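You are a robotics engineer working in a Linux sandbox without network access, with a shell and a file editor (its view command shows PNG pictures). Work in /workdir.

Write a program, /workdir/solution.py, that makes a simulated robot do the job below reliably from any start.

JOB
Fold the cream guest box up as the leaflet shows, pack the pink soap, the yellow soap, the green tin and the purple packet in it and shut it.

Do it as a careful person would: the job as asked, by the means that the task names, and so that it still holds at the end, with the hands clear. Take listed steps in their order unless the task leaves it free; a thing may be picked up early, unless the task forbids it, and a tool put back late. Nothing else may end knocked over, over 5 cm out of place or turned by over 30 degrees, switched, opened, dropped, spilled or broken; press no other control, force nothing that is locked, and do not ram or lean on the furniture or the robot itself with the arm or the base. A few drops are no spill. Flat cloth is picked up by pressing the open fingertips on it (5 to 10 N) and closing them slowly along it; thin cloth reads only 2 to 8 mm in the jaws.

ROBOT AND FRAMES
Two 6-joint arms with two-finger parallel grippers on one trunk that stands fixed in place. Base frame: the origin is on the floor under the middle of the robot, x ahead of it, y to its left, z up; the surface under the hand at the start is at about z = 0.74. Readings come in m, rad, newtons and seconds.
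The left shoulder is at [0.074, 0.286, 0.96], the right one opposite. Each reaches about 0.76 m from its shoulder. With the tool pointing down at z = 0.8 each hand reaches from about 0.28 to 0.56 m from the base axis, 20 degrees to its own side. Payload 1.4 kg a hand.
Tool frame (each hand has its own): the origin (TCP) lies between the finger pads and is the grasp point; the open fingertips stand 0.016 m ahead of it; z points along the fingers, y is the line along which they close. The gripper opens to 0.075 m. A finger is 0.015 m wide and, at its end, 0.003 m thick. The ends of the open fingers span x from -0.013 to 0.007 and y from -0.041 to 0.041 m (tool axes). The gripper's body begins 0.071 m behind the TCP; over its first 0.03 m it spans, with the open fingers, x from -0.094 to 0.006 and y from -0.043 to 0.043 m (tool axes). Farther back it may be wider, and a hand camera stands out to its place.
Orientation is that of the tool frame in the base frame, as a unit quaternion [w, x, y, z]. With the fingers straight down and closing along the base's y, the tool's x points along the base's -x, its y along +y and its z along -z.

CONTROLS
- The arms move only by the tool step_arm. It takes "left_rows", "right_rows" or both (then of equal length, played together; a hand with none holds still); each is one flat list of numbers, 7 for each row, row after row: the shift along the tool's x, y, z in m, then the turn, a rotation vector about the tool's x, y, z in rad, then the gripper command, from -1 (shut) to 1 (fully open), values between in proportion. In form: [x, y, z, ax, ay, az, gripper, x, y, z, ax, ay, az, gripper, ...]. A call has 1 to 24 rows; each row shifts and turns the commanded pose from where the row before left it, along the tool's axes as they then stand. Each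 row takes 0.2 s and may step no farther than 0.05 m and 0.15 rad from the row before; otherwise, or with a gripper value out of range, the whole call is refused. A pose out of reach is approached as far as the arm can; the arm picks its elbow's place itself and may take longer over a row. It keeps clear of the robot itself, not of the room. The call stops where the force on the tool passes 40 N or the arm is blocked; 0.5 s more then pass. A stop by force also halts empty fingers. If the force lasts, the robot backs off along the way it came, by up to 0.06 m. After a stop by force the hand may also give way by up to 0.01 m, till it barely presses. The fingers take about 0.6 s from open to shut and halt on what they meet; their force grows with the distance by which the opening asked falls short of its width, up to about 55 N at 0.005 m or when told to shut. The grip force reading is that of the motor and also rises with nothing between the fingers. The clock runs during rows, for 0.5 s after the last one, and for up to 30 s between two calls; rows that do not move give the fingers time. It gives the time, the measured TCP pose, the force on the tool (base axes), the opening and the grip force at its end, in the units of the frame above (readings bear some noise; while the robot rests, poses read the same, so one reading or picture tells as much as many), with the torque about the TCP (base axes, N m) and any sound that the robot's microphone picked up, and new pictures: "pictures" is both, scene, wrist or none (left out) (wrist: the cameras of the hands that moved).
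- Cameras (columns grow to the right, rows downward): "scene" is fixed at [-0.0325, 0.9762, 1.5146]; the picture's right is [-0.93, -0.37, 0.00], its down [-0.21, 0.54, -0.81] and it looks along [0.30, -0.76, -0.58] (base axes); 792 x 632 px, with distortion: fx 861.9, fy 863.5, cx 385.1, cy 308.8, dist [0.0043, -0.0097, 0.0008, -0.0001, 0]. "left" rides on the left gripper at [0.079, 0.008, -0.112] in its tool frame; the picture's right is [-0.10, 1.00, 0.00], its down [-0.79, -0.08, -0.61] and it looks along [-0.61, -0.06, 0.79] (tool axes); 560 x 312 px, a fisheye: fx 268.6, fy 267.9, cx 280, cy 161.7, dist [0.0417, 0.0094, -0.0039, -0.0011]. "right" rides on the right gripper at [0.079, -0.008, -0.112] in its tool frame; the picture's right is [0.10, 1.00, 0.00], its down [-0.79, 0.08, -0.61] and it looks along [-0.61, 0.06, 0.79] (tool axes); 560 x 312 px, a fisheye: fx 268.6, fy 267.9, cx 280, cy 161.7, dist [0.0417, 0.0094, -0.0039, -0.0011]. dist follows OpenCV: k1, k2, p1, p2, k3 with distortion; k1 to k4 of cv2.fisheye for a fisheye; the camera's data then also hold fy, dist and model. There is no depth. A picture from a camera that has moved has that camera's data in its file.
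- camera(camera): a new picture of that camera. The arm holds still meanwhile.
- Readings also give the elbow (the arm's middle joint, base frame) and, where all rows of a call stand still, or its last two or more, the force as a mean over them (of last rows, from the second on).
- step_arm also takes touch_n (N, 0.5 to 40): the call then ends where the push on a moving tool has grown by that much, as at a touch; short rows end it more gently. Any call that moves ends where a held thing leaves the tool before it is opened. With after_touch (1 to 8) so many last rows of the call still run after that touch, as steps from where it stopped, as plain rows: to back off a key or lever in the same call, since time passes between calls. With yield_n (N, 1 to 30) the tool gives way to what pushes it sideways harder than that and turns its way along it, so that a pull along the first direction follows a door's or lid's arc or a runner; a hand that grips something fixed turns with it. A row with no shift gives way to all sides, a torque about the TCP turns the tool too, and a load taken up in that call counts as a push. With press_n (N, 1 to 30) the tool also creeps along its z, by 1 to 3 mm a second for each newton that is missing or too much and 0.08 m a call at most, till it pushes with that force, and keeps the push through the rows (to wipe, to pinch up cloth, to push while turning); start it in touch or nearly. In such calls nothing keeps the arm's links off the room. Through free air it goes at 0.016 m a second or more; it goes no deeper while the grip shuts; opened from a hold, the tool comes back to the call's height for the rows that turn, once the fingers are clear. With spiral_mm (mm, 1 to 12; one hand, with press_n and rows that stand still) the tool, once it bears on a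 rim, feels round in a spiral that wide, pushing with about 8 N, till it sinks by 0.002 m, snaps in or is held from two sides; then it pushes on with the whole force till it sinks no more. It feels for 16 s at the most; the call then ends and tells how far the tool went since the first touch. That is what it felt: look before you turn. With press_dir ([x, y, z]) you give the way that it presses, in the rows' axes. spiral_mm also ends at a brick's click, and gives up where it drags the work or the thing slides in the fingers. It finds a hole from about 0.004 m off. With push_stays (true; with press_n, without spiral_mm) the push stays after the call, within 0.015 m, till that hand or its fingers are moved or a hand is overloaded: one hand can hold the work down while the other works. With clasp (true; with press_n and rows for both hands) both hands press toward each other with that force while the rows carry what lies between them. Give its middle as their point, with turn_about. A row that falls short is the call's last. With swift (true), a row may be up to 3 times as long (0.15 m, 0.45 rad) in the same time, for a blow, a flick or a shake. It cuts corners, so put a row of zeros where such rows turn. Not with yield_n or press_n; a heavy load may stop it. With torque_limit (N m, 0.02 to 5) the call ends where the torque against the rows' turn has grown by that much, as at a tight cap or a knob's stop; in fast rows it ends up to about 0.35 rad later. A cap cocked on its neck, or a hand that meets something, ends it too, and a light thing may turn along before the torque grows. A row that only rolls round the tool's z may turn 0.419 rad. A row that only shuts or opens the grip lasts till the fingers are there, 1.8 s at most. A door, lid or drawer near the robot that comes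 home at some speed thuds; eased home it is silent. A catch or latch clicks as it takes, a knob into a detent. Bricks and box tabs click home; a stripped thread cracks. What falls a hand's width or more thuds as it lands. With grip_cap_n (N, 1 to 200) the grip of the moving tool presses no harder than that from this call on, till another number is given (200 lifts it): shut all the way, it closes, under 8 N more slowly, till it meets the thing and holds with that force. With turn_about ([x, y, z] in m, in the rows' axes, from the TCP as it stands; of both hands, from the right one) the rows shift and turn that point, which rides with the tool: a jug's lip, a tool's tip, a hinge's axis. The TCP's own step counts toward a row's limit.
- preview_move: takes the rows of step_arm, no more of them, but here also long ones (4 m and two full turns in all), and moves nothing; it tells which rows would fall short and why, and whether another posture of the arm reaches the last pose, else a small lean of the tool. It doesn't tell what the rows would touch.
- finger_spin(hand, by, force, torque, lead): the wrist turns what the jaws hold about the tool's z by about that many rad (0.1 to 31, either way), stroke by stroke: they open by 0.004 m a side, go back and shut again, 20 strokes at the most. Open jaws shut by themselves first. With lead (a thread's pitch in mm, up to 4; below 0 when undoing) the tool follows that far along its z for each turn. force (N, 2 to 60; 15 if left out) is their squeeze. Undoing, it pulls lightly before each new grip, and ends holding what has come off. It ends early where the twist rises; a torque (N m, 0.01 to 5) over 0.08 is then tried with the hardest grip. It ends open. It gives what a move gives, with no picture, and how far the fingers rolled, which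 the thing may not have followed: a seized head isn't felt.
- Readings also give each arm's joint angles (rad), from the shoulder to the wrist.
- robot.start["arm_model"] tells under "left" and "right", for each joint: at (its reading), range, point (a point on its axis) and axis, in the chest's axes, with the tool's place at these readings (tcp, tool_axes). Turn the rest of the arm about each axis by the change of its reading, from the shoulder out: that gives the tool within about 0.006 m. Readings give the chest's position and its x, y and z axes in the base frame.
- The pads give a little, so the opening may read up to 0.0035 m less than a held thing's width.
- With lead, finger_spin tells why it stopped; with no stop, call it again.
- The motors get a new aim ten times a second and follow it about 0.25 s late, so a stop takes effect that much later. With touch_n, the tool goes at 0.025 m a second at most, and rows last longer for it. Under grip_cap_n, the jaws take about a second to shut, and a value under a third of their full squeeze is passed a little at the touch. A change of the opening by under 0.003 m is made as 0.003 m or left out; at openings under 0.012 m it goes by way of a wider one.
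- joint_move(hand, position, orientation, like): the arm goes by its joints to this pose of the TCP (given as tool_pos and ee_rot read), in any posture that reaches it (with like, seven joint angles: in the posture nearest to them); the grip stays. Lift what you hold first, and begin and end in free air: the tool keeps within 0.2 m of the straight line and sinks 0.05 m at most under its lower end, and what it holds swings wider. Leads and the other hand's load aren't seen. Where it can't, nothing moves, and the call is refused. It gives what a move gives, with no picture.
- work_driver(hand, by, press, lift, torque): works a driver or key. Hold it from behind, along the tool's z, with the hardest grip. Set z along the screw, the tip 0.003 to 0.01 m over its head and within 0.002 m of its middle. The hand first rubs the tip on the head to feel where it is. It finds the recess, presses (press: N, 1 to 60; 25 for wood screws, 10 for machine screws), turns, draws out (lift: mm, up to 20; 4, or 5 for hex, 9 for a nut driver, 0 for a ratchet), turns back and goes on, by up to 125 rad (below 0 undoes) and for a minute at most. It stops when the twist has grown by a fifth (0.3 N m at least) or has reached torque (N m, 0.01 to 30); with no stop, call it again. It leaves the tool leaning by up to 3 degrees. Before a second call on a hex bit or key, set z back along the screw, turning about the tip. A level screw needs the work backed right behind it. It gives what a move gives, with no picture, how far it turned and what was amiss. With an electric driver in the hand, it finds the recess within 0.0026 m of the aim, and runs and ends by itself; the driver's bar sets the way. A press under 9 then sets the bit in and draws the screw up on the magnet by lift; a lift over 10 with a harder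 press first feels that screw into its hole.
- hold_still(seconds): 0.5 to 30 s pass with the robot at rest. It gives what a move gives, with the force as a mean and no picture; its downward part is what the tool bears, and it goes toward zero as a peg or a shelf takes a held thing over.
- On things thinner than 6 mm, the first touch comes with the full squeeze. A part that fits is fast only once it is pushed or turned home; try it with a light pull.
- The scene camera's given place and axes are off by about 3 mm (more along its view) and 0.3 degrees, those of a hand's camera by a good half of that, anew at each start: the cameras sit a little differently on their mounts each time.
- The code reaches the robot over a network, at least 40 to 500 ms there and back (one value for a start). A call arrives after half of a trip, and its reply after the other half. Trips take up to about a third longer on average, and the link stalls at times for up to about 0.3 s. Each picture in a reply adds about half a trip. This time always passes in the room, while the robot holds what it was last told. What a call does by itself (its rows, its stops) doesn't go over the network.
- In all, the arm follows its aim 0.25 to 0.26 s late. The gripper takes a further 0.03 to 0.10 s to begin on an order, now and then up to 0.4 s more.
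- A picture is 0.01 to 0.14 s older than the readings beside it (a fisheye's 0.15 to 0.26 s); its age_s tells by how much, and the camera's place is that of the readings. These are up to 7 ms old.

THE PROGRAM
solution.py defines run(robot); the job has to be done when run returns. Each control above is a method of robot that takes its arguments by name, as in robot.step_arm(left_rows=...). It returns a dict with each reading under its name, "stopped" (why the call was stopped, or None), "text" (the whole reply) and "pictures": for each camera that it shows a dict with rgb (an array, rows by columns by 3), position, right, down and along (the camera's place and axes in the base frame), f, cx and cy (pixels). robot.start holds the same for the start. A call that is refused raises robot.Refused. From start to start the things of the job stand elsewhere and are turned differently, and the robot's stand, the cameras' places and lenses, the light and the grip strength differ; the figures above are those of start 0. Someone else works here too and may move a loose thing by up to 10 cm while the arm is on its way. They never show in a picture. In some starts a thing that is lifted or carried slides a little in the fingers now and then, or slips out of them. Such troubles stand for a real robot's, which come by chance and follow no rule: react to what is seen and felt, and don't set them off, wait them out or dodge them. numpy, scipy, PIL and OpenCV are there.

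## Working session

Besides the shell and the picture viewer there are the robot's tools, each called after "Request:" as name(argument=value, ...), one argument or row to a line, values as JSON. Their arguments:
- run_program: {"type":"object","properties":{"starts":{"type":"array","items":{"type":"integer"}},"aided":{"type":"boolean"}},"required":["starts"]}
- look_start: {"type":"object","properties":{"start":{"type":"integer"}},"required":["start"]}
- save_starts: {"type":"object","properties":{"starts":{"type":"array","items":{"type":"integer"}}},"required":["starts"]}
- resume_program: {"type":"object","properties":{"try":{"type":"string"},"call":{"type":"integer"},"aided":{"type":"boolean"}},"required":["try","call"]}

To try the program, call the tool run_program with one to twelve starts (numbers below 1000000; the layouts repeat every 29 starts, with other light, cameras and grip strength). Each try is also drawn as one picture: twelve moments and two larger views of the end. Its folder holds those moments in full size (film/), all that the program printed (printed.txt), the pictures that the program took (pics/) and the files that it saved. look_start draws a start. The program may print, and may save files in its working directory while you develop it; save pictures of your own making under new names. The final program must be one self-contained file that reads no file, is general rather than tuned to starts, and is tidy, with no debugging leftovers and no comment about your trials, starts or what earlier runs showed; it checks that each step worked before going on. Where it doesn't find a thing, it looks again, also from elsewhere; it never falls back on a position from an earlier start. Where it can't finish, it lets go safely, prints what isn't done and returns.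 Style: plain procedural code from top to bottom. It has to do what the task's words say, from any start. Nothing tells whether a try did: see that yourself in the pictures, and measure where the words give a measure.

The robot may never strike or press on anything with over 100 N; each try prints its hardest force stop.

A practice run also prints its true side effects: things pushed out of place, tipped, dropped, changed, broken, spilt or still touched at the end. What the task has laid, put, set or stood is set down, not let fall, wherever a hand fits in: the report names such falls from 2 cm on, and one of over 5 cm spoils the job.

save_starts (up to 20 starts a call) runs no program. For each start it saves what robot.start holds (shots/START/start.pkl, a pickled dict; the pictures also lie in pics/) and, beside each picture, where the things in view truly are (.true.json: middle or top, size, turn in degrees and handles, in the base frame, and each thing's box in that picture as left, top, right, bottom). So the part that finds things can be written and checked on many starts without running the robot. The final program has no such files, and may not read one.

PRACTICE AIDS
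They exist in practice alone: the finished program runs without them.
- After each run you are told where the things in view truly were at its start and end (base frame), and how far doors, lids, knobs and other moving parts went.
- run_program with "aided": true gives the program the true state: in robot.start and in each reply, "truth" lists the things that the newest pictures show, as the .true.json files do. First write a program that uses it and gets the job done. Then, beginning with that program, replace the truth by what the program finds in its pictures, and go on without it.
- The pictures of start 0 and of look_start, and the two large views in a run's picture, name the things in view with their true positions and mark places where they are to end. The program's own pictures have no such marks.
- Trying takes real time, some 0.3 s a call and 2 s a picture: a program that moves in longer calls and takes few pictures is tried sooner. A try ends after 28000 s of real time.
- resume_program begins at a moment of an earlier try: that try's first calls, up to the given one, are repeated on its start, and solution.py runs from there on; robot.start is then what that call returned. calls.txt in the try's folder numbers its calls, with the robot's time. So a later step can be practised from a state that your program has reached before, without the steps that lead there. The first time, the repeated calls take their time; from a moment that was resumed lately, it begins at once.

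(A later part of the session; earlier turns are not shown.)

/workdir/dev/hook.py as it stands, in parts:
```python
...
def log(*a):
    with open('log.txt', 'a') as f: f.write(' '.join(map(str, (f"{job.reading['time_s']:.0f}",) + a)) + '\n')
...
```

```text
truly, at the start (base frame, m): cream guest box middle [0.329, 0.206, 0.741], turned -15.0 degrees; pink soap middle [0.459, -0.147, 0.756], turned 139.0 degrees; cream guest box inside top [0.33, 0.208, 0.743], turned -15.0 degrees; yellow soap middle [0.395, -0.092, 0.756], turned 139.0 degrees; green tin middle [0.409, -0.204, 0.755], turned 139.0 degrees; purple packet middle [0.345, -0.15, 0.756], turned 139.0 degrees; cream guest box front wall middle [0.308, 0.123, 0.741], turned to -0.0 degrees (shut 90.0, open 0.0); cream guest box wall top middle [0.302, 0.101, 0.741], turned to -0.0 degrees (shut 90.0, open 0.0); cream guest box inner wall middle [0.296, 0.079, 0.741], turned to 0.0 degrees (shut 90.0, open 0.0); cherry wood tray middle [0.402, -0.148, 0.746], turned 139.0 degrees; cream guest box right front ear middle [0.41, 0.095, 0.741], turned to -0.0 degrees (shut 90.0, open 0.0); cream guest box left front ear middle [0.205, 0.148, 0.741], turned to -0.0 degrees (shut 90.0, open 0.0); cream guest box right side middle [0.432, 0.18, 0.741], turned to 0.0 degrees (shut 90.0, open 0.0); cream guest box left side middle [0.227, 0.233, 0.741], turned to 0.0 degrees (shut 90.0, open 0.0); cream guest box back wall middle [0.351, 0.29, 0.741], turned to -0.0 degrees (shut 90.0, open 0.0); cream guest box right back ear middle [0.453, 0.262, 0.741], turned to 0.0 degrees (shut 90.0, open 0.0)
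truly, at the end (base frame, m): cream guest box middle [0.349, 0.083, 0.741], turned -5.0 degrees; pink soap middle [0.308, 0.12, 0.754], turned 173.0 degrees; cream guest box inside top [0.35, 0.085, 0.743], turned -5.0 degrees; yellow soap middle [0.323, 0.075, 0.754], turned 174.0 degrees; green tin middle [0.367, 0.115, 0.753], turned 174.0 degrees; purple packet middle [0.309, -0.257, 0.927], turned 90.0 degrees; cream guest box lid flap middle [0.363, 0.244, 0.883], turned to 53.3 degrees (shut 90.0, open 0.0); cherry wood tray middle [0.402, -0.148, 0.746], turned 139.0 degrees; cream guest box left lid wing middle [0.278, 0.21, 0.829], turned to 90.8 degrees (shut 90.0, open 0.0); cream guest box lid middle [0.361, 0.213, 0.819], turned to 9.4 degrees (shut 90.0, open 0.0); cream guest box right lid wing middle [0.441, 0.196, 0.829], turned to 90.1 degrees (shut 90.0, open 0.0); cream guest box wall top middle [0.342, -0.007, 0.775], turned to 54.9 degrees (shut 90.0, open 0.0); cream guest box inner wall middle [0.343, 0.013, 0.783], turned to 61.5 degrees (shut 90.0, open 0.0); cream guest box front wall middle [0.343, 0.004, 0.757], turned to 50.7 degrees (shut 90.0, open 0.0); cream guest box left back ear middle [0.289, 0.153, 0.763], turned to 87.2 degrees (shut 90.0, open 0.0); cream guest box back wall middle [0.356, 0.163, 0.755], turned to 44.8 degrees (shut 90.0, open 0.0)
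truly, parts that move: cream guest box front wall turns from 90 (shut) to 0 (open) degrees: -0 at the start, -1.6 to 90.7 on the way, 50.7 at the end; cream guest box wall top turns from 90 (shut) to 0 (open) degrees: -0 at the start, -0.1 to 98.8 on the way, 54.9 at the end; cream guest box inner wall turns from 90 (shut) to 0 (open) degrees: 0 at the start, -3 to 107.1 on the way, 61.5 at the end; cream guest box right front ear turns from 90 (shut) to 0 (open) degrees: -0 at the start, -27.8 to 146.6 on the way, 87.3 at the end; cream guest box left front ear turns from 90 (shut) to 0 (open) degrees: -0 at the start, -8.7 to 146.5 on the way, 87.2 at the end; cream guest box right side turns from 90 (shut) to 0 (open) degrees: 0 at the start, 0 to 148.1 on the way, 88.8 at the end; cream guest box left side turns from 90 (shut) to 0 (open) degrees: 0 at the start, 0 to 140.3 on the way, 83.9 at the end; cream guest box back wall turns from 90 (shut) to 0 (open) degrees: -0 at the start, -0.2 to 90.7 on the way, 44.8 at the end

start 109: the program ran to its end; ended at 1505 s after 748 calls; force stops 2, the hardest at 51 N; side effects: none; picture: runs/067_start109/film.png
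truly, at the start (base frame, m): cream guest box middle [0.539, 0.202, 0.741], turned 34.0 degrees; pink soap middle [0.568, -0.05, 0.756], turned -154.0 degrees; cream guest box inside top [0.538, 0.203, 0.743], turned 34.0 degrees; yellow soap middle [0.493, -0.087, 0.756], turned -154.0 degrees; green tin middle [0.602, -0.118, 0.755], turned -154.0 degrees; purple packet middle [0.526, -0.155, 0.756], turned -154.0 degrees; cream guest box left back ear middle [0.403, 0.212, 0.741], turned to 0.0 degrees (shut 90.0, open 0.0); cream guest box left side middle [0.451, 0.142, 0.741], turned to 0.0 degrees (shut 90.0, open 0.0); cream guest box left lid wing middle [0.363, 0.287, 0.741], turned to 0.0 degrees (shut 90.0, open 0.0); muddy handkerchief middle [0.148, -0.582, 0.761], its own corners [[0.267, -0.502, 0.761], [0.074, -0.462, 0.761], [0.033, -0.657, 0.761], [0.226, -0.696, 0.761]], 100% lying open; cream guest box left front ear middle [0.501, 0.07, 0.741], turned to -0.0 degrees (shut 90.0, open 0.0); cream guest box back wall middle [0.49, 0.273, 0.741], turned to -0.0 degrees (shut 90.0, open 0.0); cream guest box lid middle [0.444, 0.34, 0.741], turned to 0.0 degrees (shut 90.0, open 0.0); cream guest box lid flap middle [0.4, 0.403, 0.741], turned to 0.0 degrees (shut 90.0, open 0.0); cream guest box front wall middle [0.587, 0.131, 0.741], turned to -0.0 degrees (shut 90.0, open 0.0); damp guest towel middle [0.502, -0.621, 0.775], its own corners [[0.594, -0.591, 0.763], [0.494, -0.536, 0.763], [0.344, -0.714, 0.763], [0.599, -0.728, 0.764]], 49% lying open
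truly, at the end (base frame, m): cream guest box middle [0.376, 0.088, 0.741], turned -2.0 degrees; cream guest box inside top [0.376, 0.089, 0.743], turned -2.0 degrees; cream guest box wall top middle [0.373, 0.024, 0.781], turned to 83.9 degrees (shut 90.0, open 0.0); cream guest box left front ear middle [0.311, 0.027, 0.761], turned to 89.5 degrees (shut 90.0, open 0.0); cream guest box front wall middle [0.373, 0.021, 0.761], turned to 89.2 degrees (shut 90.0, open 0.0); cream guest box inner wall middle [0.374, 0.028, 0.762], turned to 95.0 degrees (shut 90.0, open 0.0); cream guest box back wall middle [0.379, 0.155, 0.761], turned to 87.0 degrees (shut 90.0, open 0.0); cherry wood tray middle [0.547, -0.102, 0.746], turned -154.0 degrees; cream guest box left lid wing middle [0.294, 0.096, 0.763], turned to 89.9 degrees (shut 90.0, open 0.0); cream guest box left side middle [0.289, 0.091, 0.761], turned to 89.7 degrees (shut 90.0, open 0.0); cream guest box lid middle [0.376, 0.095, 0.777], turned to 96.0 degrees (shut 90.0, open 0.0); muddy handkerchief middle [0.148, -0.582, 0.761], its own corners [[0.267, -0.502, 0.761], [0.074, -0.462, 0.761], [0.033, -0.657, 0.761], [0.226, -0.696, 0.761]], 100% lying open; cream guest box right side middle [0.462, 0.084, 0.761], turned to 89.7 degrees (shut 90.0, open 0.0); damp guest towel middle [0.502, -0.621, 0.775], its own corners [[0.594, -0.591, 0.763], [0.494, -0.536, 0.763], [0.344, -0.714, 0.763], [0.599, -0.728, 0.764]], 49% lying open
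truly, parts that move: cream guest box left back ear turns from 90 (shut) to 0 (open) degrees: 0 at the start, -9.8 to 146.9 on the way, 89.6 at the end; cream guest box left side turns from 90 (shut) to 0 (open) degrees: 0 at the start, 0 to 140.7 on the way, 89.7 at the end; cream guest box left lid wing turns from 90 (shut) to 0 (open) degrees: 0 at the start, 0 to 157.8 on the way, 89.9 at the end; cream guest box left front ear turns from 90 (shut) to 0 (open) degrees: -0 at the start, -9.5 to 146.9 on the way, 89.5 at the end; cream guest box back wall turns from 90 (shut) to 0 (open) degrees: -0 at the start, -0.3 to 90.7 on the way, 87 at the end; cream guest box lid turns from 90 (shut) to 0 (open) degrees: 0 at the start, -3 to 96 on the way, 96 at the end; cream guest box lid flap turns from 90 (shut) to 0 (open) degrees: 0 at the start, 0 to 114.3 on the way, 83.3 at the end; cream guest box front wall turns from 90 (shut) to 0 (open) degrees: -0 at the start, -1.5 to 90.7 on the way, 89.2 at the end

start 112: the program ran to its end; ended at 543 s after 375 calls; force stops 0; side effects: none; picture: runs/067_start112/film.png
truly, at the start (base frame, m): cream guest box middle [0.477, 0.159, 0.741], turned -62.0 degrees; pink soap middle [0.549, -0.231, 0.756], turned 69.0 degrees; cream guest box inside top [0.479, 0.16, 0.743], turned -62.0 degrees; yellow soap middle [0.58, -0.152, 0.756], turned 69.0 degrees; green tin middle [0.478, -0.203, 0.755], turned 69.0 degrees; purple packet middle [0.509, -0.125, 0.756], turned 69.0 degrees; cream guest box inner wall middle [0.361, 0.096, 0.741], turned to 0.0 degrees (shut 90.0, open 0.0); cream guest box wall top middle [0.381, 0.107, 0.741], turned to -0.0 degrees (shut 90.0, open 0.0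); cream guest box left front ear middle [0.35, 0.21, 0.741], turned to -0.0 degrees (shut 90.0, open 0.0); cream guest box front wall middle [0.401, 0.118, 0.741], turned to -0.0 degrees (shut 90.0, open 0.0); cream guest box left side middle [0.427, 0.252, 0.741], turned to 0.0 degrees (shut 90.0, open 0.0); cherry wood tray middle [0.529, -0.178, 0.746], turned 69.0 degrees; cream guest box right front ear middle [0.451, 0.024, 0.741], turned to -0.0 degrees (shut 90.0, open 0.0); cream guest box right side middle [0.528, 0.065, 0.741], turned to 0.0 degrees (shut 90.0, open 0.0); cream guest box left back ear middle [0.502, 0.292, 0.741], turned to 0.0 degrees (shut 90.0, open 0.0); cream guest box back wall middle [0.553, 0.2, 0.741], turned to -0.0 degrees (shut 90.0, open 0.0)
truly, at the end (base frame, m): cream guest box middle [0.289, 0.167, 0.742], turned -10.0 degrees; pink soap middle [0.549, -0.231, 0.756], turned 69.0 degrees; cream guest box inside top [0.289, 0.169, 0.743], turned -10.0 degrees; yellow soap middle [0.58, -0.152, 0.756], turned 69.0 degrees; green tin middle [0.478, -0.203, 0.755], turned 69.0 degrees; purple packet middle [0.509, -0.125, 0.756], turned 69.0 degrees; cream guest box lid flap middle [0.333, 0.407, 0.742], turned to 0.0 degrees (shut 90.0, open 0.0); cream guest box left lid wing middle [0.225, 0.352, 0.742], turned to 0.0 degrees (shut 90.0, open 0.0); cream guest box lid middle [0.319, 0.332, 0.742], turned to 0.0 degrees (shut 90.0, open 0.0); cream guest box left back ear middle [0.216, 0.267, 0.761], turned to -1.0 degrees (shut 90.0, open 0.0); cream guest box right lid wing middle [0.414, 0.317, 0.742], turned to 1.0 degrees (shut 90.0, open 0.0); cream guest box back wall middle [0.305, 0.252, 0.742], turned to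 -0.0 degrees (shut 90.0, open 0.0); cream guest box right back ear middle [0.4, 0.234, 0.757], turned to 0.2 degrees (shut 90.0, open 0.0); cherry wood tray middle [0.529, -0.178, 0.746], turned 69.0 degrees; cream guest box left side middle [0.201, 0.183, 0.761], turned to 82.4 degrees (shut 90.0, open 0.0); cream guest box right side middle [0.385, 0.149, 0.757], turned to 54.2 degrees (shut 90.0, open 0.0)
truly, parts that move: cream guest box inner wall turns from 90 (shut) to 0 (open) degrees: 0 at the start, 0 to 1 on the way, 0.1 at the end; cream guest box wall top turns from 90 (shut) to 0 (open) degrees: -0 at the start, -0.1 to 0.6 on the way, -0.1 at the end; cream guest box left front ear turns from 90 (shut) to 0 (open) degrees: -0 at the start, -6.7 to -0 on the way, -1 at the end; cream guest box front wall turns from 90 (shut) to 0 (open) degrees: -0 at the start, -1.4 to 0.3 on the way, 0.1 at the end; cream guest box left side turns from 90 (shut) to 0 (open) degrees: 0 at the start, 0 to 139.3 on the way, 82.4 at the end; cream guest box right front ear turns from 90 (shut) to 0 (open) degrees: -0 at the start, -0 to 0.3 on the way, 0.2 at the end; cream guest box right side turns from 90 (shut) to 0 (open) degrees: 0 at the start, 0 to 108.2 on the way, 54.2 at the end; cream guest box left back ear turns from 90 (shut) to 0 (open) degrees: 0 at the start, -6.8 to 0 on the way, -1 at the end

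start 115: the program ran to its end; ended at 903 s after 544 calls; force stops 0; side effects: none; picture: runs/067_start115/film.png
truly, at the start (base frame, m): cream guest box middle [0.433, 0.158, 0.741], turned -20.0 degrees; pink soap middle [0.253, -0.054, 0.756], turned -88.0 degrees; cream guest box inside top [0.434, 0.159, 0.743], turned -20.0 degrees; yellow soap middle [0.256, -0.138, 0.756], turned -88.0 degrees; green tin middle [0.329, -0.051, 0.755], turned -88.0 degrees; purple packet middle [0.332, -0.135, 0.756], turned -88.0 degrees; cream guest box left front ear middle [0.304, 0.111, 0.741], turned to -0.0 degrees (shut 90.0, open 0.0); cream guest box wall top middle [0.397, 0.055, 0.741], turned to -0.0 degrees (shut 90.0, open 0.0); cream guest box front wall middle [0.404, 0.076, 0.741], turned to -0.0 degrees (shut 90.0, open 0.0); cream guest box inner wall middle [0.389, 0.034, 0.741], turned to 0.0 degrees (shut 90.0, open 0.0); cherry wood tray middle [0.292, -0.095, 0.746], turned -88.0 degrees; cream guest box left side middle [0.333, 0.193, 0.741], turned to 0.0 degrees (shut 90.0, open 0.0); cream guest box left back ear middle [0.362, 0.274, 0.741], turned to 0.0 degrees (shut 90.0, open 0.0); cream guest box right front ear middle [0.504, 0.04, 0.741], turned to -0.0 degrees (shut 90.0, open 0.0); cream guest box back wall middle [0.462, 0.239, 0.741], turned to -0.0 degrees (shut 90.0, open 0.0); cream guest box right side middle [0.533, 0.122, 0.741], turned to 0.0 degrees (shut 90.0, open 0.0)
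truly, at the end (base frame, m): cream guest box middle [0.362, 0.171, 0.742], turned -4.0 degrees; pink soap middle [0.253, -0.054, 0.756], turned -88.0 degrees; cream guest box inside top [0.362, 0.172, 0.743], turned -4.0 degrees; yellow soap middle [0.256, -0.138, 0.756], turned -88.0 degrees; green tin middle [0.329, -0.051, 0.755], turned -88.0 degrees; purple packet middle [0.332, -0.135, 0.756], turned -88.0 degrees; cream guest box left lid wing middle [0.291, 0.345, 0.756], turned to 89.7 degrees (shut 90.0, open 0.0); cream guest box lid flap middle [0.378, 0.414, 0.742], turned to 0.2 degrees (shut 90.0, open 0.0); cream guest box lid middle [0.373, 0.337, 0.742], turned to 0.0 degrees (shut 90.0, open 0.0); cherry wood tray middle [0.292, -0.095, 0.746], turned -88.0 degrees; cream guest box left back ear middle [0.302, 0.239, 0.761], turned to 86.8 degrees (shut 90.0, open 0.0); cream guest box back wall middle [0.368, 0.257, 0.742], turned to -0.1 degrees (shut 90.0, open 0.0); cream guest box right lid wing middle [0.469, 0.334, 0.746], turned to 17.8 degrees (shut 90.0, open 0.0); cream guest box right back ear middle [0.431, 0.231, 0.761], turned to 86.2 degrees (shut 90.0, open 0.0); cream guest box left side middle [0.275, 0.176, 0.761], turned to 88.4 degrees (shut 90.0, open 0.0); cream guest box right side middle [0.449, 0.165, 0.761], turned to 88.4 degrees (shut 90.0, open 0.0)
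truly, parts that move: cream guest box left front ear turns from 90 (shut) to 0 (open) degrees: -0 at the start, -7.1 to 146 on the way, 89.5 at the end; cream guest box wall top turns from 90 (shut) to 0 (open) degrees: -0 at the start, -0.2 to 98.7 on the way, 81.8 at the end; cream guest box front wall turns from 90 (shut) to 0 (open) degrees: -0 at the start, -4.2 to 90.9 on the way, 89.3 at the end; cream guest box inner wall turns from 90 (shut) to 0 (open) degrees: 0 at the start, -3.2 to 111.3 on the way, 97.1 at the end; cream guest box left side turns from 90 (shut) to 0 (open) degrees: 0 at the start, 0 to 139.6 on the way, 88.4 at the end; cream guest box left back ear turns from 90 (shut) to 0 (open) degrees: 0 at the start, -7.5 to 146 on the way, 86.8 at the end; cream guest box right front ear turns from 90 (shut) to 0 (open) degrees: -0 at the start, -17.5 to 146.7 on the way, 89.5 at the end; cream guest box back wall turns from 90 (shut) to 0 (open) degrees: -0 at the start, -0.5 to 1.4 on the way, -0.1 at the end
```

```bash
cd /workdir; cat > dev/sum.sh <<'EOF'
for d in runs/$1_*; do echo "== ${d#runs/} $(grep MARK $d/log.txt | awk '{printf "%s@%s/%s ", substr($3,1,6),$1,$5}')"; grep -E 'PRINT|ERR|refused' $d/log.txt | sed 's/PRINT //; s/ was stopped//; s/not between the fingers/nbf/; s/folding the box, //; s/packing it, //' | cut -c1-${2:-110} | uniq -c -f1 | tail -n ${3:-8}; done
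EOF
sh dev/sum.sh 066
```

```text
== 066_* grep: runs/066_*/log.txt: No such file or directory
grep: runs/066_*/log.txt: No such file or directory
```

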